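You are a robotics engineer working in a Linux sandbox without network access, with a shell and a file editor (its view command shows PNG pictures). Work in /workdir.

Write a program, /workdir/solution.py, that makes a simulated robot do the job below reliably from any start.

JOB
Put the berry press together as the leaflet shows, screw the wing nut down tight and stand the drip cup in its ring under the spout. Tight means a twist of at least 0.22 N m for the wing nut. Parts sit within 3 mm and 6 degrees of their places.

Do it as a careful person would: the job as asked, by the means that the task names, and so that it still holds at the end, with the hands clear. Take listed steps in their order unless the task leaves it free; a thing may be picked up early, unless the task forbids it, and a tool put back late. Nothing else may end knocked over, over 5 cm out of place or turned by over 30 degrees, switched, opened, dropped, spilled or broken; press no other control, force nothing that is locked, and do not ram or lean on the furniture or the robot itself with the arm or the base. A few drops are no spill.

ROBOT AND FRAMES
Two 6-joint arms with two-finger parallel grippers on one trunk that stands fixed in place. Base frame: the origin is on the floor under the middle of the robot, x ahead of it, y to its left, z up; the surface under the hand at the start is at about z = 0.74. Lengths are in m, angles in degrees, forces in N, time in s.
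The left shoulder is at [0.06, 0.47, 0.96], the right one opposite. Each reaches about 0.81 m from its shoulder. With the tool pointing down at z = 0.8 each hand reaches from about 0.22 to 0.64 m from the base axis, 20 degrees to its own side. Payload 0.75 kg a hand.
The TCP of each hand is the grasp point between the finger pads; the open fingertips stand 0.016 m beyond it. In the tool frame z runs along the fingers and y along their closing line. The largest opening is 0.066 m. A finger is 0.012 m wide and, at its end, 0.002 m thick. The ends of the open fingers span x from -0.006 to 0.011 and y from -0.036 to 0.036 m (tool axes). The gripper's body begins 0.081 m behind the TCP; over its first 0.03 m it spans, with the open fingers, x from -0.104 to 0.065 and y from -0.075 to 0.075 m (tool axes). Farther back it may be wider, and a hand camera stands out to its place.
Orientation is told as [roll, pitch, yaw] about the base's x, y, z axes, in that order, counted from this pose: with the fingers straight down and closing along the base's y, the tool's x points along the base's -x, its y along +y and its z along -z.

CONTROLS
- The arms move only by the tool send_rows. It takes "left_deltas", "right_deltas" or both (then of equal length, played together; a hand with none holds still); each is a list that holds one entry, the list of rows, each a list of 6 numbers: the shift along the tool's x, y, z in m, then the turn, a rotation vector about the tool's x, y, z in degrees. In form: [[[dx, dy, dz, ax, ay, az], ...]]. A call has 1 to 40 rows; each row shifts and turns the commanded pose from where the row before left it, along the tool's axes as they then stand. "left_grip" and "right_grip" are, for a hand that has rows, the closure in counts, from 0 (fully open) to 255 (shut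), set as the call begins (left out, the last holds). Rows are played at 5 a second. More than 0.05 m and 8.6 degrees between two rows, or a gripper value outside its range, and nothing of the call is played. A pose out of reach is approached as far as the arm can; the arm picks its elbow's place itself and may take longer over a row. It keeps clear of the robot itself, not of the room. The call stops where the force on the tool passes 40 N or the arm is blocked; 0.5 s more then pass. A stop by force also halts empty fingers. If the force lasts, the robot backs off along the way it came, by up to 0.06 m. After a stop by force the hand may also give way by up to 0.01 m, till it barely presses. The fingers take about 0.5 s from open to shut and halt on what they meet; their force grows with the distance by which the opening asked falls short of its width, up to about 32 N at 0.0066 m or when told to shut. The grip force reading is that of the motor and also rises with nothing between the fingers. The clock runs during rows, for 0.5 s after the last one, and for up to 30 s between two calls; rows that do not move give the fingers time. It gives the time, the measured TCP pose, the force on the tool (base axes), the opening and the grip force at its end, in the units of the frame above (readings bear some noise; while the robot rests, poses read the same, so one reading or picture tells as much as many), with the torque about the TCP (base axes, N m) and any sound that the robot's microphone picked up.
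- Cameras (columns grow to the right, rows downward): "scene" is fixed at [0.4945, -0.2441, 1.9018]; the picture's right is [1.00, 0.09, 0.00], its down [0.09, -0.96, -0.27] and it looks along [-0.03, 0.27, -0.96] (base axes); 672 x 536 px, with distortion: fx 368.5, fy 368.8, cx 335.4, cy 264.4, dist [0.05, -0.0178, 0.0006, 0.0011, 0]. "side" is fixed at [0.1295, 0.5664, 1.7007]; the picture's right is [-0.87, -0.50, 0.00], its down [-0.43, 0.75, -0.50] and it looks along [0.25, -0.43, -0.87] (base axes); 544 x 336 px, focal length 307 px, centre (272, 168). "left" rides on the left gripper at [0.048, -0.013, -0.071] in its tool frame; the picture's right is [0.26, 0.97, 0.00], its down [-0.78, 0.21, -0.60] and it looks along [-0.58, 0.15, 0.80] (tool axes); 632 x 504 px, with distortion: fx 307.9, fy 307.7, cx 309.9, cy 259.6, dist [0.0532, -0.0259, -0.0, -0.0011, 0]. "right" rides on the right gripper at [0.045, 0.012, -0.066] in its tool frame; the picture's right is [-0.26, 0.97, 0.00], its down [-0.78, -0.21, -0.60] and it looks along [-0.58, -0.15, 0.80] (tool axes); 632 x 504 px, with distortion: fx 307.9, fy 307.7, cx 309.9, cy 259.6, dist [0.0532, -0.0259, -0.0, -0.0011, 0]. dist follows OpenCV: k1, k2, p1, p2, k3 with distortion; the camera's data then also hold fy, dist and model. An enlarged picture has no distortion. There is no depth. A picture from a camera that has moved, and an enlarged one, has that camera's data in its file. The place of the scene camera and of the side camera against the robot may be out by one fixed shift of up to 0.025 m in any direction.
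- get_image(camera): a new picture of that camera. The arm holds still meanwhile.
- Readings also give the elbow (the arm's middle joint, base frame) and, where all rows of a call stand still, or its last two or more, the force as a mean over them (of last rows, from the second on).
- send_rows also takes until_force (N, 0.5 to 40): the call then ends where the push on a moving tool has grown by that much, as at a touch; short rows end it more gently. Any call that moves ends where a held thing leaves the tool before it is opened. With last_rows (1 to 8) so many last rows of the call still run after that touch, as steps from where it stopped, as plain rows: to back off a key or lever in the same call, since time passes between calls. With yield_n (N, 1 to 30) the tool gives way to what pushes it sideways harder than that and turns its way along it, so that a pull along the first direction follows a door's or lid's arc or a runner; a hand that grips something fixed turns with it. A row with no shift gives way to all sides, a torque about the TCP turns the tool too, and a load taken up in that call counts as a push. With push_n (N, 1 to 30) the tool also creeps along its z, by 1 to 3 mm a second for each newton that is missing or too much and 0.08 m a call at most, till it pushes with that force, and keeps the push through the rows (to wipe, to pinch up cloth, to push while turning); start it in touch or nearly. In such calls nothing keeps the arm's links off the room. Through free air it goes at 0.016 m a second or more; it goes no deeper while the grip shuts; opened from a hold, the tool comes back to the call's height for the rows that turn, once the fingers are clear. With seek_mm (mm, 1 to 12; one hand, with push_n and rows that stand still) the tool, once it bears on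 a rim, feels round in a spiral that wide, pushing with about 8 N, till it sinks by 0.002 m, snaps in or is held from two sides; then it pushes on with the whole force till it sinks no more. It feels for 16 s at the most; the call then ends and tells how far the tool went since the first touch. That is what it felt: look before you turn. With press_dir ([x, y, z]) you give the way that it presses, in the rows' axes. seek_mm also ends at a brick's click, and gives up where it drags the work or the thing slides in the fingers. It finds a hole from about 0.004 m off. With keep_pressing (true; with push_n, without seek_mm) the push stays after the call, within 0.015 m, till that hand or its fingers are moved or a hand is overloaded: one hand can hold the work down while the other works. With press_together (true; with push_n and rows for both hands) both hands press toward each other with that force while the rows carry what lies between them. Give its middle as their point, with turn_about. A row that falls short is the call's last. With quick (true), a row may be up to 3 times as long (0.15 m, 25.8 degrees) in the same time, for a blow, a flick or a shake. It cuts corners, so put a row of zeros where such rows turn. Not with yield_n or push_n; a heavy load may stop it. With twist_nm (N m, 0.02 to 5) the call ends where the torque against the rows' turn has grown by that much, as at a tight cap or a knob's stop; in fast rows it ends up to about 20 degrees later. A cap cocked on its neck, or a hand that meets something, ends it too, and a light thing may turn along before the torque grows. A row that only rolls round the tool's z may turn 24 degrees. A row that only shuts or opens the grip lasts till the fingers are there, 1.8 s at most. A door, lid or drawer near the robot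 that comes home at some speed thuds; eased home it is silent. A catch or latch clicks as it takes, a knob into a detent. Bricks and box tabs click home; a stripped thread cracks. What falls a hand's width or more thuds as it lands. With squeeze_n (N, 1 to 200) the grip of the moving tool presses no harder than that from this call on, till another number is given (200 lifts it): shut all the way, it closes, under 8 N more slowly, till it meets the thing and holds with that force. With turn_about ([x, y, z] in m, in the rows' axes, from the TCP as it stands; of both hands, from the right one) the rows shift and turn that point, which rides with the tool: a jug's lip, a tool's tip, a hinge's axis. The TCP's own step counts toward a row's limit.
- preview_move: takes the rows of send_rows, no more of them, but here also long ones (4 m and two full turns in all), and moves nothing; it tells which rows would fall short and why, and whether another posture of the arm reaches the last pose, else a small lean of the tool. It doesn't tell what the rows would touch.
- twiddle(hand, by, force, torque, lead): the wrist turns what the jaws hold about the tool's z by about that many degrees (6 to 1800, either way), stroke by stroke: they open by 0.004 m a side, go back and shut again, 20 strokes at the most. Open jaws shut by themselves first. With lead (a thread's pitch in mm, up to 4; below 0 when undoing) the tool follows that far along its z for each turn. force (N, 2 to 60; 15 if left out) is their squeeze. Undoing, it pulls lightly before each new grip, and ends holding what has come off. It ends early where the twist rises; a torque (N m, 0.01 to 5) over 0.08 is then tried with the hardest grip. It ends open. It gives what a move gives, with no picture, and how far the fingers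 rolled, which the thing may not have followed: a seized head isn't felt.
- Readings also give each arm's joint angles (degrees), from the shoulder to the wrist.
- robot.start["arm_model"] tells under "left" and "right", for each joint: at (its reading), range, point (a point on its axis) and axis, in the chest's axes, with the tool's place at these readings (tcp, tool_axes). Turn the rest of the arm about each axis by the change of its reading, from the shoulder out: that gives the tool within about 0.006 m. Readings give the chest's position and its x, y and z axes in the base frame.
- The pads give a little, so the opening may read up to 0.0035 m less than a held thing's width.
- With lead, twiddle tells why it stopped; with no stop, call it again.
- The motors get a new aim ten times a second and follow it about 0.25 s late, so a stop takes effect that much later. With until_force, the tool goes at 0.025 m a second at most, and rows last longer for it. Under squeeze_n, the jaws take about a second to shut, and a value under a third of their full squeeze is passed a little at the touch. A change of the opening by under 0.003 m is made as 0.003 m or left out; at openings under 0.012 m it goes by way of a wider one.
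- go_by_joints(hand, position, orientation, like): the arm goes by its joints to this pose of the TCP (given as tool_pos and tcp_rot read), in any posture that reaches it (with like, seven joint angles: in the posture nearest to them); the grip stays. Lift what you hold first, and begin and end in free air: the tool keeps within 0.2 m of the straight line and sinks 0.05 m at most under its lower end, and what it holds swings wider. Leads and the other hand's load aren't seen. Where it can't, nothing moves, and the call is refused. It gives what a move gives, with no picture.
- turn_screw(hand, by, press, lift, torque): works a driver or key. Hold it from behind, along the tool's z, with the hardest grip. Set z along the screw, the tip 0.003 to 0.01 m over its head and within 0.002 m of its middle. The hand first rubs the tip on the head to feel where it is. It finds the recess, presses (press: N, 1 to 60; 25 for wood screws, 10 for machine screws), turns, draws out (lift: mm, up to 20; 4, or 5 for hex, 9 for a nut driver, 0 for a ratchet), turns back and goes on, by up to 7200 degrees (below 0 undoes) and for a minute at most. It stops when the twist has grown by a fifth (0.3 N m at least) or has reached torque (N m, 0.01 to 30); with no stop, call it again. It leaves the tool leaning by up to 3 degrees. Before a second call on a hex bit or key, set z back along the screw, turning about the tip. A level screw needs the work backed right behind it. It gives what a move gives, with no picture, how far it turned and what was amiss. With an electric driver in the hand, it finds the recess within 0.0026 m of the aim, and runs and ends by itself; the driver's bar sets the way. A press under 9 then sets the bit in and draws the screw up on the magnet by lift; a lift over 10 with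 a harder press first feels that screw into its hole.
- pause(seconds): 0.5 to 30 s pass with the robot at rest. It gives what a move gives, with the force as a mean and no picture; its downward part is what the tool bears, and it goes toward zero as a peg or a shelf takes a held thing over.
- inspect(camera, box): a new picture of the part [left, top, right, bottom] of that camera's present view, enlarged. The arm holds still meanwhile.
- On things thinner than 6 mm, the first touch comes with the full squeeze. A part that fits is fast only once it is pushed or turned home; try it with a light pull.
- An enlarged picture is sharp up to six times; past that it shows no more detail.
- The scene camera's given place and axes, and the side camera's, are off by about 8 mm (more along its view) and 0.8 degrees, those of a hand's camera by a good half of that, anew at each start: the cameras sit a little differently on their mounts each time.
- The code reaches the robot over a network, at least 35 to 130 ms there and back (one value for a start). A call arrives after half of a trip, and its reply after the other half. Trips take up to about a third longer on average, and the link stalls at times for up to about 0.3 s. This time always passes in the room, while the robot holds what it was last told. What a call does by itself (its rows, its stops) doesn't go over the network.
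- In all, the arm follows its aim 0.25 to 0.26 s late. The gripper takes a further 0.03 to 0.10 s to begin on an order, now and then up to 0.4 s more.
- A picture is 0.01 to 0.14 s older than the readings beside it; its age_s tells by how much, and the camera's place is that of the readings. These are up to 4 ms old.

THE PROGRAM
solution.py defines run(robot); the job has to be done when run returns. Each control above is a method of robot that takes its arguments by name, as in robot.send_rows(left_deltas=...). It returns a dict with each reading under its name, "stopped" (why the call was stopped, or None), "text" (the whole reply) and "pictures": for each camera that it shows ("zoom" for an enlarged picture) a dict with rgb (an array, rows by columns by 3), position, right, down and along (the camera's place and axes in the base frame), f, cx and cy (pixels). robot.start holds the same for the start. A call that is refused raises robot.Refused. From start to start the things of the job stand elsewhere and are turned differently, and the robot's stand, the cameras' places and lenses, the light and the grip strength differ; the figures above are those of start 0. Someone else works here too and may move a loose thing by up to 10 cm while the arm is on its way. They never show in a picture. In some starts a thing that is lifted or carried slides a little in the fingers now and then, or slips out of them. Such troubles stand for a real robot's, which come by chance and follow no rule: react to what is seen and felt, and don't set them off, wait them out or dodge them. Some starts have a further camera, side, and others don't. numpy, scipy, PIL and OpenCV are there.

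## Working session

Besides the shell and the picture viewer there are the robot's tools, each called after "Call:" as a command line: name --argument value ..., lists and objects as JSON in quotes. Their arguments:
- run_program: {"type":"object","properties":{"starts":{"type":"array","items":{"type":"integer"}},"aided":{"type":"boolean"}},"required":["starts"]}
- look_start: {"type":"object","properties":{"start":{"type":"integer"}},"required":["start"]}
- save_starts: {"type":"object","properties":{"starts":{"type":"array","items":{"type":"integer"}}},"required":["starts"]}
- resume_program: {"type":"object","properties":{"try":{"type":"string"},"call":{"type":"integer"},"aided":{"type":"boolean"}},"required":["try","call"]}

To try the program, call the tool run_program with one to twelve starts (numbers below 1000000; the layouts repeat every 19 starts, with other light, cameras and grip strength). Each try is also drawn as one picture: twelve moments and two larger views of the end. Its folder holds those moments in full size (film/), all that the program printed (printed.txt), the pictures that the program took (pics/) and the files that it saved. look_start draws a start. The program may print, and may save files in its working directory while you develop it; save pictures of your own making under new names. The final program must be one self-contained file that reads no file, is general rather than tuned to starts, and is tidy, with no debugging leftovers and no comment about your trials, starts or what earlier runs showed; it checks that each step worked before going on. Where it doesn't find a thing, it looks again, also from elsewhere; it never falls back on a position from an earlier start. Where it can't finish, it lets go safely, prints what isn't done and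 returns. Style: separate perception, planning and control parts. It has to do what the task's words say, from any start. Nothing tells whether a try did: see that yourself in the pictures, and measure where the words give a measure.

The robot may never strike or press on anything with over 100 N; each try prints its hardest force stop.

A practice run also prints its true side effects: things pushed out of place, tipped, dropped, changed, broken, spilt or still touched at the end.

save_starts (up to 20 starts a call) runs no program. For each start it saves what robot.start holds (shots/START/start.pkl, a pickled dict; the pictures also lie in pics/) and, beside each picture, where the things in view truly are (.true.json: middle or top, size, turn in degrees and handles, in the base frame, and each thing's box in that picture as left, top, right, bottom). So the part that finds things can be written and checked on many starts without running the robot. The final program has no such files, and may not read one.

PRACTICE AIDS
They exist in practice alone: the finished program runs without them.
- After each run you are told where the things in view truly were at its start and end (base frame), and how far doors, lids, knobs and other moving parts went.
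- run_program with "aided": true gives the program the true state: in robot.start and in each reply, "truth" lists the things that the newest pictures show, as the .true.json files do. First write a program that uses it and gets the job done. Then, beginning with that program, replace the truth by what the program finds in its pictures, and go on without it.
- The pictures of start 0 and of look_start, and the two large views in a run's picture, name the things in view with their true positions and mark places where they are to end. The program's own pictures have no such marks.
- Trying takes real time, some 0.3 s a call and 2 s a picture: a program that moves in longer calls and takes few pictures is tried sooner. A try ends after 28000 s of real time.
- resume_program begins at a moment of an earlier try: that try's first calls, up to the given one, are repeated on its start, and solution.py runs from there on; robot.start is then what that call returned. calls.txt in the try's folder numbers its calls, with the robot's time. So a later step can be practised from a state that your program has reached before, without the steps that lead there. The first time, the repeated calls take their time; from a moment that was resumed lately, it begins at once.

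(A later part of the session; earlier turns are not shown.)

```bash
cd /workdir; f=runs/060_start68/log.txt; awk '/##### hoop/{p=1} /##### press plate/{p=0} p' $f | grep "chain\|held\|closed\|TROUBLE\|snap\|slip\|at part" | cut -c1-175 | sed 's/^\[[0-9]* /[/' | head -44; echo ...;  awk '/##### hoop/{p=1} /##### press plate/{p=0} p' $f | grep "chain\|held\|closed\|TROUBLE\|snap\|slip" | cut -c1-175 | sed 's/^\[[0-9]* /[/' | tail -24; ls runs/060_start68 | grep -c jpg; grep -n "def snap" -A10 dev/dbg.py
```

```text
[c494] chain at[53,10]:l 0.7 w12z10 t31 o34 > hoop:l 1.1 w12z10 t35 o27
[c500] at part [1.3, 0.8, 0.7] [-0.01, 0.21, -0.13] [-6.6, 4.2, 3.8]
[c502] closed [11.7, 12.0] [0.07, 0.07, -0.1] [-5.5, 3.0, 3.4]
[c504] held 0.6 0.64 [-18.5, -0.1, 15.1]mm [-0.3, -19.6, 0.3]deg [0.09, 0.09, 0.19]
[c504] TROUBLE hoop the hoop hangs down in the fingers
[c505] held 0.59 0.63 [-0.0, 0.0, -0.0]mm [-0.1, -0.1, 0.0]deg [0.1, 0.09, 0.2]
[c544] chain at[53,10]:l 0.7 w12z10 t31 o34 > hoop:l 1.1 w12z10 t35 o27
[c550] at part [0.4, -0.3, 0.3] [0.01, 0.17, -0.2] [-5.8, 3.6, 4.3]
[c552] closed [11.7, 12.0] [-0.07, -0.25, 0.2] [-5.8, 2.5, 2.6]
[c554] held 0.61 0.64 [-19.4, 0.7, 16.5]mm [-0.9, -20.9, 0.4]deg [0.09, 0.09, 0.19]
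[c554] TROUBLE hoop the hoop hangs down in the fingers
[c555] held 0.61 0.64 [-0.1, 0.1, 0.1]mm [-0.1, -0.1, -0.1]deg [0.09, 0.09, 0.19]
[c594] chain at[53,9]:l 0.7 w12z10 t31 o34 > hoop:l 1.1 w12z10 t35 o27
[c600] at part [-0.5, 0.7, 1.5] [0.02, 0.17, -0.16] [-7.3, 4.1, 4.2]
[c602] closed [11.7, 12.0] [0.1, 0.16, -0.18] [-2.7, 2.0, 3.9]
[c604] held 0.59 0.63 [-19.4, -0.1, 16.5]mm [-0.1, -20.8, 0.2]deg [0.09, 0.09, 0.19]
[c604] TROUBLE hoop the hoop hangs down in the fingers
[c605] held 0.6 0.65 [-0.0, 0.0, -0.0]mm [-0.1, -0.0, 0.0]deg [0.1, 0.08, 0.19]
[c644] chain at[53,9]:l 0.7 w12z10 t31 o34 > hoop:l 1.1 w12z10 t35 o27
[c650] at part [-0.0, 0.7, -0.3] [0.0, 0.17, -0.17] [-6.5, 3.6, 3.7]
[c652] closed [11.7, 12.0] [-0.05, -0.2, 0.17] [-7.8, 3.6, 2.9]
[c654] held 0.6 0.63 [-20.2, -0.0, 16.4]mm [-0.5, -20.7, 0.1]deg [0.09, 0.09, 0.19]
[c658] held 0.62 0.64 [-30.9, 0.3, 9.7]mm [-0.1, -23.8, -0.7]deg [0.11, 0.18, 0.2]
[c658] TROUBLE hoop the hoop hangs down in the fingers
[c660] held 0.61 0.64 [-0.5, 0.0, 0.0]mm [0.1, -0.4, -0.0]deg [0.11, 0.19, 0.21]
[c700] chain at[52,10]:l 0.7 w12z10 t31 o34 > hoop:l 1.1 w12z10 t35 o27
[c706] at part [2.1, -0.1, 0.2] [-0.07, 0.02, 0.04] [-7.7, 4.1, 2.7]
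[c708] closed [11.7, 12.0] [0.0, -0.22, 0.15] [-6.6, 2.2, 2.4]
[c710] held 0.62 0.64 [-18.9, 0.0, 14.9]mm [-0.5, -19.7, 0.2]deg [0.09, 0.09, 0.18]
[c714] held 0.59 0.64 [-26.7, 0.3, 9.3]mm [-0.1, -21.2, -0.7]deg [0.1, 0.17, 0.18]
[c714] TROUBLE hoop the hoop hangs down in the fingers
[c716] held 0.58 0.63 [-1.8, 0.0, 0.2]mm [0.0, -1.4, 0.0]deg [0.11, 0.17, 0.18]
[c756] chain at[52,10]:l 0.8 w12z10 t32 o34 > hoop:l 1.1 w12z10 t35 o27
[c762] at part [2.1, 0.4, -1.0] [0.0, 0.19, -0.19] [-5.5, 3.7, 3.3]
[c764] closed [11.7, 12.0] [-0.13, 0.24, -0.13] [-3.9, 1.8, 3.8]
[c766] held 0.63 0.65 [-21.7, 0.0, 16.8]mm [-0.5, -21.5, 0.2]deg [0.08, 0.08, 0.17]
[c770] held 0.65 0.66 [-39.4, 0.4, 8.7]mm [-0.2, -30.2, -0.5]deg [0.13, 0.19, 0.24]
[c770] TROUBLE hoop the hoop hangs down in the fingers
[c772] held 0.64 0.67 [-0.1, -0.0, -0.0]mm [-0.0, -0.1, -0.0]deg [0.13, 0.19, 0.23]
[c812] chain at[52,10]:l 0.8 w12z10 t31 o34 > hoop:l 1.1 w12z10 t35 o27
[c818] at part [0.4, 0.1, 0.3] [-0.1, 0.2, -0.06] [-6.1, 3.5, 3.0]
[c820] closed [11.7, 12.0] [0.22, -0.22, 0.08] [-4.6, 2.0, 2.8]
[c822] held 0.61 0.64 [-21.1, 0.8, 17.2]mm [-1.1, -21.6, 0.4]deg [0.09, 0.09, 0.18]
[c826] held 0.56 0.62 [-23.5, -0.5, 8.4]mm [0.5, -18.8, -0.7]deg [0.11, 0.18, 0.17]
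...
[c1337] closed [11.7, 12.0] [-0.12, 0.12, -0.07] [-5.7, 3.5, 2.4]
[c1339] held 0.57 0.59 [-23.5, -0.0, 15.6]mm [0.7, -22.0, -0.5]deg [0.09, 0.09, 0.17]
[c1343] held 0.58 0.62 [-30.3, 0.4, 6.3]mm [-1.3, -22.8, -0.5]deg [0.13, 0.22, 0.21]
[c1346] held 0.64 0.68 [-4.8, -0.2, -0.3]mm [0.2, -3.7, 0.1]deg [0.12, 0.21, 0.22]
[c1346] slip [0.9, 0.1, -0.9]mm [-0.7, 48.6, -0.2]deg
[c1350] held 0.61 0.68 [-15.7, 0.3, -3.1]mm [-0.3, -12.2, 0.2]deg [0.15, 0.32, 0.15]
[c1350] TROUBLE hoop the hoop hangs down in the fingers
[c1352] held 0.41 0.45 [-8.7, -0.0, -3.3]mm [-0.0, -7.2, 0.5]deg [0.39, 0.6, 0.31]
[c1392] chain at[51,9]:l 1.0 w12z10 t37 o34 > hoop:l 0.9 w12z10 t40 o27
[c1400] closed [11.7, 12.0] [-0.01, -0.08, 0.09] [-6.6, 3.2, 3.5]
[c1402] held 0.56 0.65 [-24.8, -0.1, 16.6]mm [0.0, -22.6, 0.7]deg [0.09, 0.09, 0.17]
[c1406] held 0.63 0.65 [-40.3, 0.5, 4.6]mm [-0.6, -30.2, -1.2]deg [0.14, 0.23, 0.26]
[c1409] held 0.63 0.68 [4.1, -0.2, 0.4]mm [0.3, 2.8, 0.1]deg [0.13, 0.22, 0.23]
[c1409] slip [1.8, 0.6, 0.1]mm [-0.8, 50.0, 0.2]deg
[c1413] held 0.6 0.67 [-15.5, 0.1, -3.3]mm [-0.2, -11.9, 0.3]deg [0.15, 0.33, 0.15]
[c1413] TROUBLE hoop the hoop hangs down in the fingers
[c1415] held 0.53 0.49 [-8.7, -0.1, -3.8]mm [0.0, -10.0, -0.2]deg [0.44, 0.81, 0.38]
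[c1455] chain at[51,9]:l 1.0 w12z10 t37 o34 > hoop:l 0.9 w12z10 t40 o27
[c1463] closed [11.7, 12.0] [0.01, -0.24, 0.19] [-4.2, 1.6, 1.3]
[c1465] held 0.57 0.63 [-22.0, 0.4, 15.0]mm [-0.7, -21.9, 0.7]deg [0.08, 0.09, 0.16]
[c1469] held 0.56 0.62 [-22.1, -0.1, 5.7]mm [-0.0, -17.4, -1.0]deg [0.11, 0.2, 0.17]
[c1472] held 0.64 0.69 [-8.7, -0.0, 0.5]mm [0.3, -6.4, 0.1]deg [0.12, 0.21, 0.2]
[c1472] slip [-0.2, 0.1, -1.7]mm [-0.7, 45.8, -0.0]deg
[c1476] held 0.68 0.75 [-7.5, 0.1, -0.8]mm [-0.0, -5.8, -0.3]deg [0.12, 0.26, 0.12]
190
6:def snap(tag,view,items,others=()):
7-    if not DBG['live']: return
8-    DBG['n']+=1; im=np.ascontiguousarray(view.raw[:,:,::-1])
9-    for shape,T in items:
10-        c=Contour(view,shape,T,others,700)
11-        for p,cr in zip(c.pixels,c.crease): cv2.circle(im,(int(p[0]*8),int(p[1]*8)),6,(255,255,0) if cr else (0,255,0),-1,cv2.LINE_AA,3)
12-    s=f"{DBG['n']} c{DBG['calls']} {tag}"; cv2.putText(im,s,(4,18),0,.6,(0,0,0),4); cv2.putText(im,s,(4,18),0,.6,(0,255,255),1)
13-    cv2.imwrite(f"s{DBG['n']:03d}.jpg",im,[1,85])
14-def keep(tag,**k):
15-    if DBG['live']: pickle.dump(k,open(f"k{DBG['calls']:04d}_{tag}.pkl",'wb'))
16-class Spy:
```

```bash
cd /workdir; wc -l src/*; grep -n "hangs down" -r src
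```

```text
    35 src/00_head.py
   263 src/10_geometry.py
    78 src/15_kinematics.py
   147 src/20_models.py
   373 src/30_vision.py
    28 src/32_mosaic.py
    46 src/35_calibration.py
   132 src/36_world.py
   149 src/37_detect.py
   228 src/38_eyes.py
    66 src/40_goals.py
   565 src/42_planner.py
   223 src/50_arm.py
   577 src/60_job.py
  2910 total
src/60_job.py:164:            raise Trouble("the hoop hangs down in the fingers")
```

```bash
cd /workdir; cat src/60_job.py
```

```text
# ======================================================================================
# Control: the steps of the job
# ======================================================================================

PARKED = {"left": np.array([35, -30, 75, 0, 100, 0]) * DEG, "right": np.array([-35, -30, 75, 0, 100, 0]) * DEG}

# Twists of the wing nut in N m. The cranking arm feels them roughly, the wrist finely; 0.22 counts as tight.
SNUG_TWIST, SURE_TWIST, FULL_TWIST = 0.32, 0.35, 0.44

SEARCH_POINTS = np.array([(x, y, TABLE_Z) for x, y in ((0.3, 0.1), (0.3, 0.45), (0.55, 0.5), (0.58, 0.2))])

TRIAL_RADII = np.array([0, 0, 1, 1, 1.2, 1.4, 0, 1.6, 1.8, 2, 1, 2.2, 2.4, 2.6, 1.5, 2.8, 3, 3.2]) * MM


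class Job:
    def __init__(self, robot):
        self.arms = {hand: Arm(robot, hand) for hand in HANDS}
        self.eyes = Eyes(robot)
        self.world, self.planner, self.active = None, None, None
        self.goals, self.tight, self.troubles, self.searched = [], False, [], {}

    def travel(self, arm, q):
        """Moves an arm through free air, once the other is out of the way."""
        if self.active is not arm:
            self.park()
        self.active = arm
        if np.isnan(q).any():
            raise Trouble(f"the {arm.name} arm cannot reach")
        arm.follow(self.planner.route(arm, q))

    def park(self):
        """Takes the working arm out of the way and out of the scene camera's view."""
        arm = self.active
        if arm is not None:
            if not arm.has_part():
                arm.held, end = None, self.planner.way_out(arm)
                if end is not None:
                    arm.through([end], free=False)
            arm.follow(self.planner.route(arm, PARKED[arm.name]))
            arm.anchor()
        self.active = None

    def prepare(self):
        """Clears the view, surveys the table and measures the errors of both arms."""
        if self.world is None:
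            for arm in self.arms.values():
                arm.follow([arm.q - np.array([0, 8, 0, 0, 0, 0]) * DEG, PARKED[arm.name]])
            self.eyes.survey()
            self.world = self.eyes.world
            self.planner = Planner(self.world, {hand: arm.kin for hand, arm in self.arms.items()})
        for arm in self.arms.values():
            arm.calibration = self.world.calibration
            self.calibrate(arm)
        for hand, arm in self.arms.items():
            arm.kin = self.planner.kinematics[hand] = arm.kin.with_limits(arm.offsets, arm.offsets)
        self.eyes.settle_survey()
        self.goals = [goal for step in leaflet_goals(self.world.press) for goal in self.planner.hardest_first(step)]
        return True

    def calibrate(self, arm):
        """Looks at the press from three different postures, and from more if it is hard to make out."""
        dish, visited, good = apply(self.world.press, DISH_FLOOR * Z), [], 0
        for distances in ((0.30, 0.26, 0.28), (0.24, 0.33)):
            looks = []
            for distance in distances:
                visited.append(self.planner.new_vantage(arm, dish, distance, visited))
                self.travel(arm, visited[-1])
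                looks.append((self.eyes.hand_view(arm), copy.copy(arm)))
            self.eyes.learn_mount(arm, [view for view, _ in looks])
            for view, then in looks:
                then.camera = arm.camera
                good += self.eyes.calibrate(then, view)
                log("offsets", arm.name, r1(arm.offsets, 1 / DEG), r1(then.q, 1 / DEG, 0))  #D
            if good >= 2:
                return
        raise Trouble(f"the {arm.name} hand's camera does not find the press")

    def approach(self, plan, parts):
        """Has a chain of holds planned for one of the parts, and goes over it with a hand near that part.

        Returns the chain, or None if there is none.
        """
        chain, planner = plan(parts), self.planner.stretched()
        for _ in range(4):
            if chain is None:
                break
            log("=====", describe(chain))  #D
            take = chain[0]
            arm, part, tool = self.arms[take.hand], take.site, take.tool(take.pose)
            self.travel(arm, planner.stand_off(arm, take))
            part.fresh = False
            self.eyes.see_part(arm, part, neighbours=True)
            chain = plan([part], [arm.name], tool) or plan(parts)
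            if chain and (chain[0].hand, chain[0].site) == (arm.name, part):
                take = chain[0]
                near = shifted(take.tool(take.pose), 1.2 * APPROACH * take.room)
                if (np.linalg.norm(step_between(tool, near)[3:]) > 25 * DEG
                        or planner.line_gap(arm, near, take.opening) < 2 * MM):
                    self.travel(arm, planner.stand_off(arm, take))
                log("chain", describe(chain))  #D
                return chain
        return None

    def reach(self, take, look):
        """Brings the fingers to just in front of a part, after a last look at it; returns the tool's pose on it."""
        arm, part = self.arms[take.hand], take.site
        relative = inverse(part.T) @ take.pose
        arm.set_opening(take.opening)
        arm.through([shifted(take.tool(take.pose), share * APPROACH * take.room) for share in (1.2, 1)], 20 * MM)
        tool = take.tool(look(arm, part) @ relative)
        check_truth(self, part, "near")  #D
        arm.through([shifted(tool, distance * MM * take.room) for distance in (30, 18)])
        arm.through([shifted(tool, 6 * MM * take.room)])
        return tool

    def drag(self, hold):
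        """Hooks a fingertip into a part and slides it along the table."""
        arm, part, shift = self.arms[hold.hand], hold.site, hold.lift[0]
        tool = self.reach(hold, self.eyes.see_part)
        hooked = shifted(tool, -HOOK_DEPTH * Z)
        log("drag from", r1(arm.miss(tool, FINGERTIP)), r1(arm.force, 1), r1(arm.q, 1 / DEG), r1(hold.lift[0]))  #D
        arm.through([tool, hooked], 4 * MM, free=False)
        log("hooked", r1(arm.miss(tool, FINGERTIP)), r1(arm.force, 1))  #D
        snap("hooked", self.eyes.hand_view(arm), [])  #D
        arm.through([shifted(hooked, shift)], 5 * MM, free=False)
        log("dragged", r1(arm.miss(shifted(tool, shift), FINGERTIP)), r1(arm.force, 1))  #D
        snap("dragged", self.eyes.hand_view(arm), [])  #D
        arm.through([shifted(tool, shift + APPROACH * Z)], free=False)
        before, part.T = part.middle, shifted(part.T, shift)
        self.survey(part.kind)
        if any(np.linalg.norm(other.middle - before) < 10 * MM for other in self.world.loose(part.kind)):
            raise Trouble(f"the {part.kind.name} has not followed the fingertips")

    def grip(self, take, look):
        """Shuts the fingers on a part, after a last look at it; returns the tool's pose on it."""
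        arm, part = self.arms[take.hand], take.site
        tool = self.reach(take, look)
        arm.through([tool], free=False)
        log("at part", r1(arm.pose[:3, :3].T @ arm.miss(tool, PAD)), r1(arm.torque, 1, 2), r1(arm.force, 1))  #D
        arm.close(part.kind, take.width)
        log("closed", r1([arm.opening, take.width]), r1(arm.torque, 1, 2), r1(arm.force, 1))  #D
        if not -4.5 * MM < arm.opening - take.width < 3 * MM:
            arm.release(take)
            self.world.letdowns.append(part)
            raise Trouble(f"the fingers did not close on the {part.kind.name}")
        return tool

    def pick(self, take):
        """Takes up a part."""
        arm, part = self.arms[take.hand], take.site
        part.T = take.pose
        tool = self.grip(take, self.eyes.see_part)
        arm.held, arm.take, arm.grasp = part, take, pinched(part, inverse(part.T) @ arm.pose, take.grasp)
        arm.through([shifted(tool, step) for step in take.lift], free=False)
        if part.kind is HOOP:
            self.check_grasp(arm, self.eyes.hand_view(arm))

    def check_grasp(self, arm, view):
        """Looks at the held part; tells whether it can be made out. A hoop that has begun to tip will go on."""
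        seen = self.eyes.see_held(arm, view)
        swivel = angle_between(arm.grasp[:3, 2], arm.take.grasp[:3, 2])
        if arm.held.kind is HOOP and swivel > (12 + 3 * len(self.troubles)) * DEG:
            snap("droop", view, [(arm.held.shape, arm.held_pose)])  #D
            raise Trouble("the hoop hangs down in the fingers")
        return seen

    def hoist(self, arm):
        arm.through([self.planner.raised(arm, arm.aimed_pose)], 20 * MM, free=False)

    def lay_back(self, arm):
        """Leaves the held part where it was taken. While it props the hand up, the hand draws away from its far end."""
        (first, *onward), away = self.planner.way_back(arm)
        self.travel(arm, arm.kin.solve(first))
        drawn = 0.0
        with contextlib.suppress(Trouble):
            for T in onward:
                arm.through([shifted(T, drawn * away)], 8 * MM, free=False)
                drawn += np.clip(2 * (arm.miss(arm.aimed_pose, PAD)[2] - 8 * MM), 0, 25 * MM)
                log("  lay", r1(arm.miss(arm.aimed_pose, PAD)), r1([drawn]), r1(arm.force, 1))  #D
        arm.release(arm.take)

    def sight(self, arm, put):
        """Looks at the held part and the press; returns the part's seat as it appears to this arm."""
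        for _ in range(2):
            view = self.eyes.hand_view(arm)
            held = self.check_grasp(arm, view)
            press = self.eyes.see_press(arm, view) if put.site.in_press else None
            keep_look(self, arm, view, press)  #D
            if press is None:
                return put.pose
            if held and press.quality > 0.5:
                return press.T @ inverse(self.world.press) @ put.pose
            if held and press.seen < 0.05:
                return put.pose
        raise Trouble(f"the {arm.held.kind.name} and its place cannot be made out")

    def hover(self, arm, put):
        """Carries the held part to the start of its approach; returns its seat as seen from there.

        The hoop may tip in the fingers, so it comes to the press from high above, after a look at it.
        """
        start = arm.holding_at(shifted(put.pose, put.site.approach[0]))
        if arm.held.kind is HOOP and put.site.in_press:
            self.hoist(arm)
            self.travel(arm, arm.kin.solve(self.planner.raised(arm, start)))
            self.check_grasp(arm, self.eyes.hand_view(arm))
        self.travel(arm, arm.kin.solve(shifted(start, 8 * MM * Z)))
        arm.through([start])
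        return self.sight(arm, put)

    def feel_in(self, arm, put, seat):
        """Tries spots round the seat, lightly, till the part passes the rim; returns the seat where it did."""
        entry, setbacks = put.site.entry, min(len(self.troubles), 3)
        for k, radius in enumerate(TRIAL_RADII):
            spot = shifted(seat, (1 + 0.25 * setbacks) * radius * turn((2.4 * k + len(self.troubles)) * Z) @ X)
            for height in (6, 3, 1) if k % 3 == 0 else (3, 1):
                arm.through([arm.holding_at(spot, entry + height * MM)])
            log("try", k, off(arm, seat))  #D
            if arm.lower(spot, max(entry - 11 * MM, -3 * MM)) < entry - min(6 * MM, 0.6 * entry):
                log("in", k, off(arm, seat))  #D
                return spot
            arm.through([arm.holding_at(spot, entry + (6 if k % 3 < 2 else 10) * MM)], 4 * MM, free=False)
            if k % 3 == 2:
                seat = self.sight(arm, put)
        raise Trouble(f"the {arm.held.kind.name} does not go in")

    def insert(self, arm, put, seat):
        """Takes the held part from the start of its approach down onto its seat."""
        goal = put.site
        arm.through([arm.holding_at(shifted(seat, shift)) for shift in goal.approach[:-1]])
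        arm.through([arm.holding_at(shifted(seat, goal.approach[-1]))])
        if arm.is_caught():
            raise Trouble(f"the {arm.name} hand is caught on the way to the {goal.kind.name}'s place")
        seat = self.sight(arm, put)
        checkpoint(self, goal.name, put=put, seat=seat)  #D
        if goal.in_press:
            seat = self.feel_in(arm, put, seat)
            for _ in range(6):
                before = arm.height_over(seat)
                if before < 9 * MM or arm.lower(seat, 4 * MM, 10 * MM) > before - 3 * MM:
                    break
        height = arm.lower(seat, -3 * MM if goal.in_press else -24 * MM)
        log("down", off(arm, seat))  #D
        if goal.in_press and height > np.clip(goal.entry - 10 * MM, 7 * MM, 18 * MM):
            raise Trouble(f"the {goal.kind.name} does not go all the way down")
        if height < -15 * MM:
            raise Trouble(f"nothing bears the {goal.kind.name} there")
        if goal.kind is not CUP or not goal.in_press:
            arm.through([arm.holding_at(seat, height - 1 * MM)], free=False)

    def put(self, put, goal):
        """Leaves the held part where planned. If it has moved in the fingers, its way to the goal is planned anew."""
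        arm = self.arms[put.hand]
        for _ in range(3):
            seat = self.hover(arm, put)
            slip = step_between(put.grasp @ frame(PAD), arm.grasp @ frame(PAD))
            log("slip", rs(slip))  #D
            if np.linalg.norm(slip[:3]) < 4 * MM and np.linalg.norm(slip[3:]) < 5 * DEG:
                break
            planned, put = put, self.planner.plan_held(arm, goal, put.site is goal) or put
            log("anew", describe([put]))  #D
            if put is planned:
                break
        else:
            seat = self.hover(arm, put)
        try:
            self.insert(arm, put, seat)
        except Trouble:
            if goal.kind is not HOOP:
                arm.through([arm.holding_at(shifted(seat, shift)) for shift in put.site.approach[::-1]], free=False)
            raise
        self.let_go(arm, put)

    def let_go(self, arm, put):
        part, goal = arm.held, put.site
        part.T = put.pose if goal.in_press else self.world.rest(part.kind, arm.held_pose, 9 * Z)
        part.placed, part.fresh, goal.part = goal.in_press, False, part
        arm.release(put)
        if not goal.in_press:
            return
        seat, step = self.eyes.see_seated(arm, part)
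        if sits(part.kind, step):
            return
        if part.kind is CUP and step is not None and len(self.troubles) < 4:
            self.take_out(arm, put, shifted(seat, step[:3] + np.cross(step[3:], CUP.height * Z)))
            raise Trouble("the drip cup rides on the edge of its ring")
        self.inspect(arm, goal)

    def take_out(self, arm, put, pose):
        """Grips the part that has just been let go, where it is seen, and takes it back along its approach."""
        goal, tool = put.site, arm.holding_at(pose)
        arm.through([shifted(tool, 8 * MM * put.room)])
        arm.through([tool], free=False)
        arm.close(goal.kind, put.width)
        arm.held, goal.part = goal.part, None
        arm.held.placed = False
        arm.through([shifted(tool, shift) for shift in goal.approach[::-1]], free=False)

    def inspect(self, arm, goal):
        """Looks from elsewhere at a part that was not seen to sit. If it turns up loose, its goal is open again."""
        part, visited = goal.part, [arm.q]
        for _ in range(2):
            visited.append(self.planner.new_vantage(arm, part.middle, 0.2, visited))
            self.travel(arm, visited[-1])
            if sits(part.kind, self.eyes.see_seated(arm, part)[1]):
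                return
        log("DOUBT", goal.name)  #D
        self.world.parts.remove(part)
        self.survey()
        if not self.world.lacks(part.kind):
            goal.part = None
            raise Trouble(f"the {part.kind.name} has not stayed in its place")
        goal.doubtful = True
        self.world.parts.append(part)

    def run_down(self, arm, crank, nut, look):
        """Cranks the nut down its thread till about a turn is left; returns its foot as it appears to this arm.

        The fingertips begin on the far side, and after each trouble behind the other wing.
        """
        T = look()
        angle = heading(T) + 90 * DEG
        angle += math.pi * (len(self.troubles) + (np.dot([math.cos(angle), math.sin(angle), 0], crank.slant) < 0))
        for rise in (40, 22, 0):
            arm.through([crank.tool(T[:3, 3] + rise * MM * Z, angle)], free=rise > 0)
        for _ in range(14):
            turns = min((nut.T[2, 3] - self.world.press[2, 3] - STACK_TOP - 2.2 * MM) / PITCH, 1)
            if turns < 0.1:
                return T[:3, 3]
            shares = np.linspace(0, turns, math.ceil(36 * turns) + 1)[1:]
            arm.through([crank.tool(T[:3, 3] - share * PITCH * Z, angle - share * 2 * math.pi) for share in shares],
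                        10 * MM, free=False)
            if turns < 1:
                return T[:3, 3] - turns * PITCH * Z
            T = look()
            if abs(wrap(angle - 12 * DEG - heading(T), math.pi)) > 35 * DEG:
                raise Trouble("the wing nut has not followed the fingertips")
        raise Trouble("the wing nut does not go down its thread")

    def draw_snug(self, arm, crank, foot, friction):
        """Pushes the wing on in short steps, each from where the fingertips have got to, till the nut resists."""
        bias, swing = friction
        twist, spun, before = 0.0, 0.0, apply(arm.pose, crank.contact) - foot
        for _ in range(110):
            lever_arm = apply(arm.pose, crank.contact) - foot
            angle, radius = math.atan2(lever_arm[1], lever_arm[0]), np.linalg.norm(lever_arm[:2])
            ahead = np.array([math.sin(angle), -math.cos(angle), 0])
            twist = radius * ((bias - arm.force) @ ahead - abs(swing @ ahead))
            spun, before = spun + (lever_arm - before) @ ahead / crank.RADIUS, lever_arm
            log("  draw", round(angle / DEG), round(spun / DEG), r1([radius, lever_arm[2]]), "twist", round(twist, 2), r1(arm.force, 1), r1(arm.miss(arm.aimed_pose, FINGERTIP)))  #D
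            if twist > SNUG_TWIST:
                return
            stray = crank.point(foot - Z * PITCH * min(spun / (2 * math.pi), 1), angle) - foot - lever_arm
            lag = arm.miss(arm.aimed_pose, FINGERTIP)
            if stray[2] < -7 * MM or lag[2] > 26 * MM:
                raise Trouble("the fingertips ride up on the wing nut")
            if spun > 2.2 * 2 * math.pi or np.linalg.norm(lag) > 88 * MM:
                break
            stride = 6.5 * MM if twist < 0.15 else (6.5 - 3.5 * abs(unit(swing) @ ahead)) * MM
            arm.through([shifted(arm.aimed_pose, stride * ahead + 0.5 * stray)], free=False)
        raise Trouble("the wing nut does not get snug")

    def screw_down(self, nut):
        """Screws the nut down with the shut fingertips behind one of its wings."""
        crank = self.planner.crank(nut.T[:3, 3])
        arm = self.arms[crank.hand]
        over = crank.tool(nut.T[:3, 3] + 40 * MM * Z, math.atan2(*(nut.T[:3, 3] - arm.kin.shoulder)[1::-1]))
        self.travel(arm, arm.kin.solve(over))
        arm.set_opening(0)
        friction, look = arm.friction(), functools.partial(self.eyes.see_nut, arm, nut, [])
        try:
            self.draw_snug(arm, crank, self.run_down(arm, crank, nut, look), friction)
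        finally:
            eased = shifted(arm.pose, 4 * MM * unit(np.cross(Z, arm.pose[:3, 3] - nut.middle)))
            arm.through([eased], free=False)
            arm.through([shifted(eased, 40 * MM * Z), over], free=False)
        self.check_nut(arm, nut)
        return True

    def check_nut(self, arm, nut):
        """Sees that the nut has come down onto the washer, from elsewhere if it does not show."""
        visited = [arm.q]
        for _ in range(3):
            with contextlib.suppress(Trouble):
                self.eyes.see_nut(arm, nut, [])
                break
            visited.append(self.planner.new_vantage(arm, nut.middle, 0.2, visited))
            self.travel(arm, visited[-1])
        if nut.T[2, 3] - self.world.press[2, 3] > STACK_TOP + 4 * MM:
            raise Trouble("the wing nut is not down on the washer")

    def tighten(self, nut):
        """Grips the nut by its hub and turns it on by a stroke at most; tells whether the wrist has felt it tight."""
        planner, look = self.planner.stretched(), functools.partial(self.eyes.see_nut, press_fits=[])
        hold = planner.wring(nut)
        log("=====", describe([hold]), round(math.atan2(hold.grasp[1, 1], hold.grasp[0, 1]) % math.pi / DEG))  #D
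        arm, relative = self.arms[hold.hand], inverse(nut.T) @ hold.pose
        self.travel(arm, planner.stand_off(arm, hold))
        look(arm, nut)
        hold.pose = nut.T @ relative
        tool, twist = self.grip(hold, look), 0.0
        try:
            for angle in np.linspace(0, STROKE, 21)[1:]:
                arm.through([turned_about(tool, apply(tool, PAD), -angle * Z)], free=False)
                log("  wring", round(angle / DEG), round(-turn_vector(arm.pose[:3, :3] @ tool[:3, :3].T)[2] / DEG, 1), r1(arm.torque, 1, 2), round(arm.torque @ arm.pose[:3, 2] / arm.pose[2, 2], 2), r1(arm.force, 1), r1(arm.aimed_q - arm.q, 1 / DEG), round(arm.opening / MM, 1))  #D
                twist = max(twist, arm.twist())
                if twist > FULL_TWIST:
                    break
        finally:
            arm.through([arm.pose], free=False)
            arm.release(hold)
        self.check_nut(arm, nut)
        self.tight = twist > SURE_TWIST
        if self.tight:
            self.survey()
        return self.tight

    def next_goal(self, kind):
        return next(goal for goal in self.goals if goal.kind is kind and goal.part is None)

    def carry(self, parts, planner, away=()):
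        """Takes one of the parts one stage on its way; tells whether there was a way."""
        goal = self.next_goal(parts[0].kind)
        chain = self.approach(functools.partial(planner.plan, goal, away=away), parts)
        if chain:
            self.pick(chain[0])
            self.put(chain[1], goal)
        return bool(chain)

    def pull(self, parts):
        """Drags one of the parts into reach; tells whether there was a way."""
        chain = self.approach(self.planner.drag, parts)
        if chain:
            self.drag(chain[0])
        return bool(chain)

    def fetch(self, parts, away=()):
        """Moves one of the parts on; tells whether there was a way. For a far one the arm stretches, or drags it."""
        means = [lambda: self.carry(parts, self.planner.stretched(), away), lambda: self.pull(parts)]
        if len(self.troubles) % 2:
            means.reverse()
        return self.carry(parts, self.planner, away) or any(attempt() for attempt in means)

    def make_room(self, parts, goal):
        """Carries off a part that may be in the way; tells whether there was one."""
        others, points = self.planner.in_the_way(parts, goal)
        return any(self.carry([other], self.planner, points) for other in others[:4])

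    def find(self, kind):
        """The loose parts of a kind. If none is known, looks again from above and then with the hands' cameras."""
        if not self.world.loose(kind):
            self.survey(kind)
        for arm, point in itertools.product(self.arms.values(), SEARCH_POINTS):
            if self.world.loose(kind):
                break
            with contextlib.suppress(Trouble):
                side, visited = np.sign(arm.kin.shoulder[1]), self.searched.setdefault((arm.name, *point), [])
                visited.append(self.planner.new_vantage(arm, point * [1, side, 1], 0.3, visited))
                self.travel(arm, visited[-1])
                arm.set_opening(FULL_OPENING)
                self.eyes.search(arm, kind)
        if not self.world.loose(kind):
            raise Missing(f"no {kind.name} is to be found")
        return self.world.loose(kind)

    def advance(self, goal):
        """Makes one move toward a goal; tells whether it is met."""
        if goal.part is None:
            parts = self.find(goal.kind)
            if not (self.fetch(parts) or self.make_room(parts, goal)):
                raise Missing(f"no {goal.kind.name} can be brought to its place")
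        return goal.part is not None

    def look_ahead(self):
        """Gets a part out from behind the press while it can be reached; tells whether no more is to be done."""
        return not any(self.fetch([part], [self.world.press[:3, 3]]) for part in self.planner.shadowed(self.goals))

    def recover(self, direct):
        """Gets back to a known state: a held part is built in, or else put down and the table looked over again."""
        arm = self.active
        if arm is not None and arm.has_part():
            if arm.held.kind is HOOP and np.linalg.norm((arm.pose - self.world.press)[:2, 3]) < 0.2:
                self.hoist(arm)
            self.eyes.see_held(arm, self.eyes.hand_view(arm))
            goal = self.next_goal(arm.held.kind)
            direct = direct and goal is next(other for other in self.goals if other.part is None)
            put = None if goal.kind is HOOP else self.planner.plan_held(arm, goal, direct)
            if put is None:
                self.lay_back(arm)
            else:
                self.put(put, goal)
            if goal.part is not None:
                return
        if self.world is not None:
            self.survey()

    def survey(self, wanted=None):
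        """Clears the view and looks the table over again."""
        self.park()
        before = self.world.press
        self.eyes.survey(wanted)
        for goal in self.goals:
            goal.seat = self.world.press @ inverse(before) @ goal.seat

    def persist(self, name, step, tries):
        """Repeats a step till it tells that it is done, and recovers from trouble on the way."""
        self.troubles, upset = [], False
        for _ in range(tries):
            try:
                if upset:
                    self.recover(direct=len(self.troubles) % 2)
                upset = False
                if step():
                    return
            except (Trouble, np.linalg.LinAlgError) as trouble:
                print(f"{name}: {trouble}")
                log("TROUBLE", name, trouble)  #D
                self.troubles, upset = self.troubles + [trouble], True
                if sum(isinstance(earlier, Missing) for earlier in self.troubles) == 3:
                    break
        raise Trouble(f"{name} did not work out")

    def assemble(self):
        self.persist("looking round", self.prepare, 3)
        checkpoint(self, "ready")  #D
        with contextlib.suppress(Trouble):
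            self.persist("looking ahead", self.look_ahead, 8)
        for goal in self.goals:
            log("#####", goal.name)  #D
            self.persist(goal.name, functools.partial(self.advance, goal), 20)
            if goal.kind is NUT:
                checkpoint(self, "nut on")  #D
                for name, step, tries in (("screwing down", self.screw_down, 4), ("tightening", self.tighten, 16)):
                    with contextlib.suppress(Trouble):
                        self.persist(name, functools.partial(step, goal.part), tries)

    def finish(self):
        """Sets down what a hand still holds, takes the hands clear and tells what is not done."""
        for _ in range(2):
            with contextlib.suppress(Trouble):
                if self.active is not None and self.active.has_part():
                    self.recover(direct=False)
        with contextlib.suppress(Trouble):
            self.park()
        undone = [goal.name for goal in self.goals if goal.part is None] if self.goals else ["all steps"]
        undone += ["tightening the wing nut"] * (not self.tight)
        unsure = [goal.name for goal in self.goals if goal.doubtful]
        if undone:
            print("Not done: " + ", ".join(undone))
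        else:
            print("The press is together, the nut is tight, the cup is in its ring.")
        if unsure:
            print("Built in, but not seen to sit: " + ", ".join(unsure))


def sits(kind, step):
    """Whether a part that is seen this step from its seat, if it is seen at all, is in its place."""
    return (step is not None and np.linalg.norm(step[:2]) < 3.5 * MM and abs(step[2]) < 4 * MM
            and np.linalg.norm(step[3:]) < (2.7 if kind is CUP else 4) * DEG)


def pinched(part, touch, planned):
    """The tool's pose in a part's frame once the fingers have squared and centred the part between them."""
    if part.kind.fold:
        touch = turned_about(touch, apply(touch, PAD), turn_vector(turn_between(touch[:3, 1], planned[:3, 1])))
    across = touch[:3, 1]
    return shifted(touch, across * (across @ (apply(planned, PAD) - apply(touch, PAD))))


def run(robot):
    job = Job(robot)
    try:
        job.assemble()
    except Trouble as trouble:
        print(f"Giving up: {trouble}")
    finally:
        job.finish()
```

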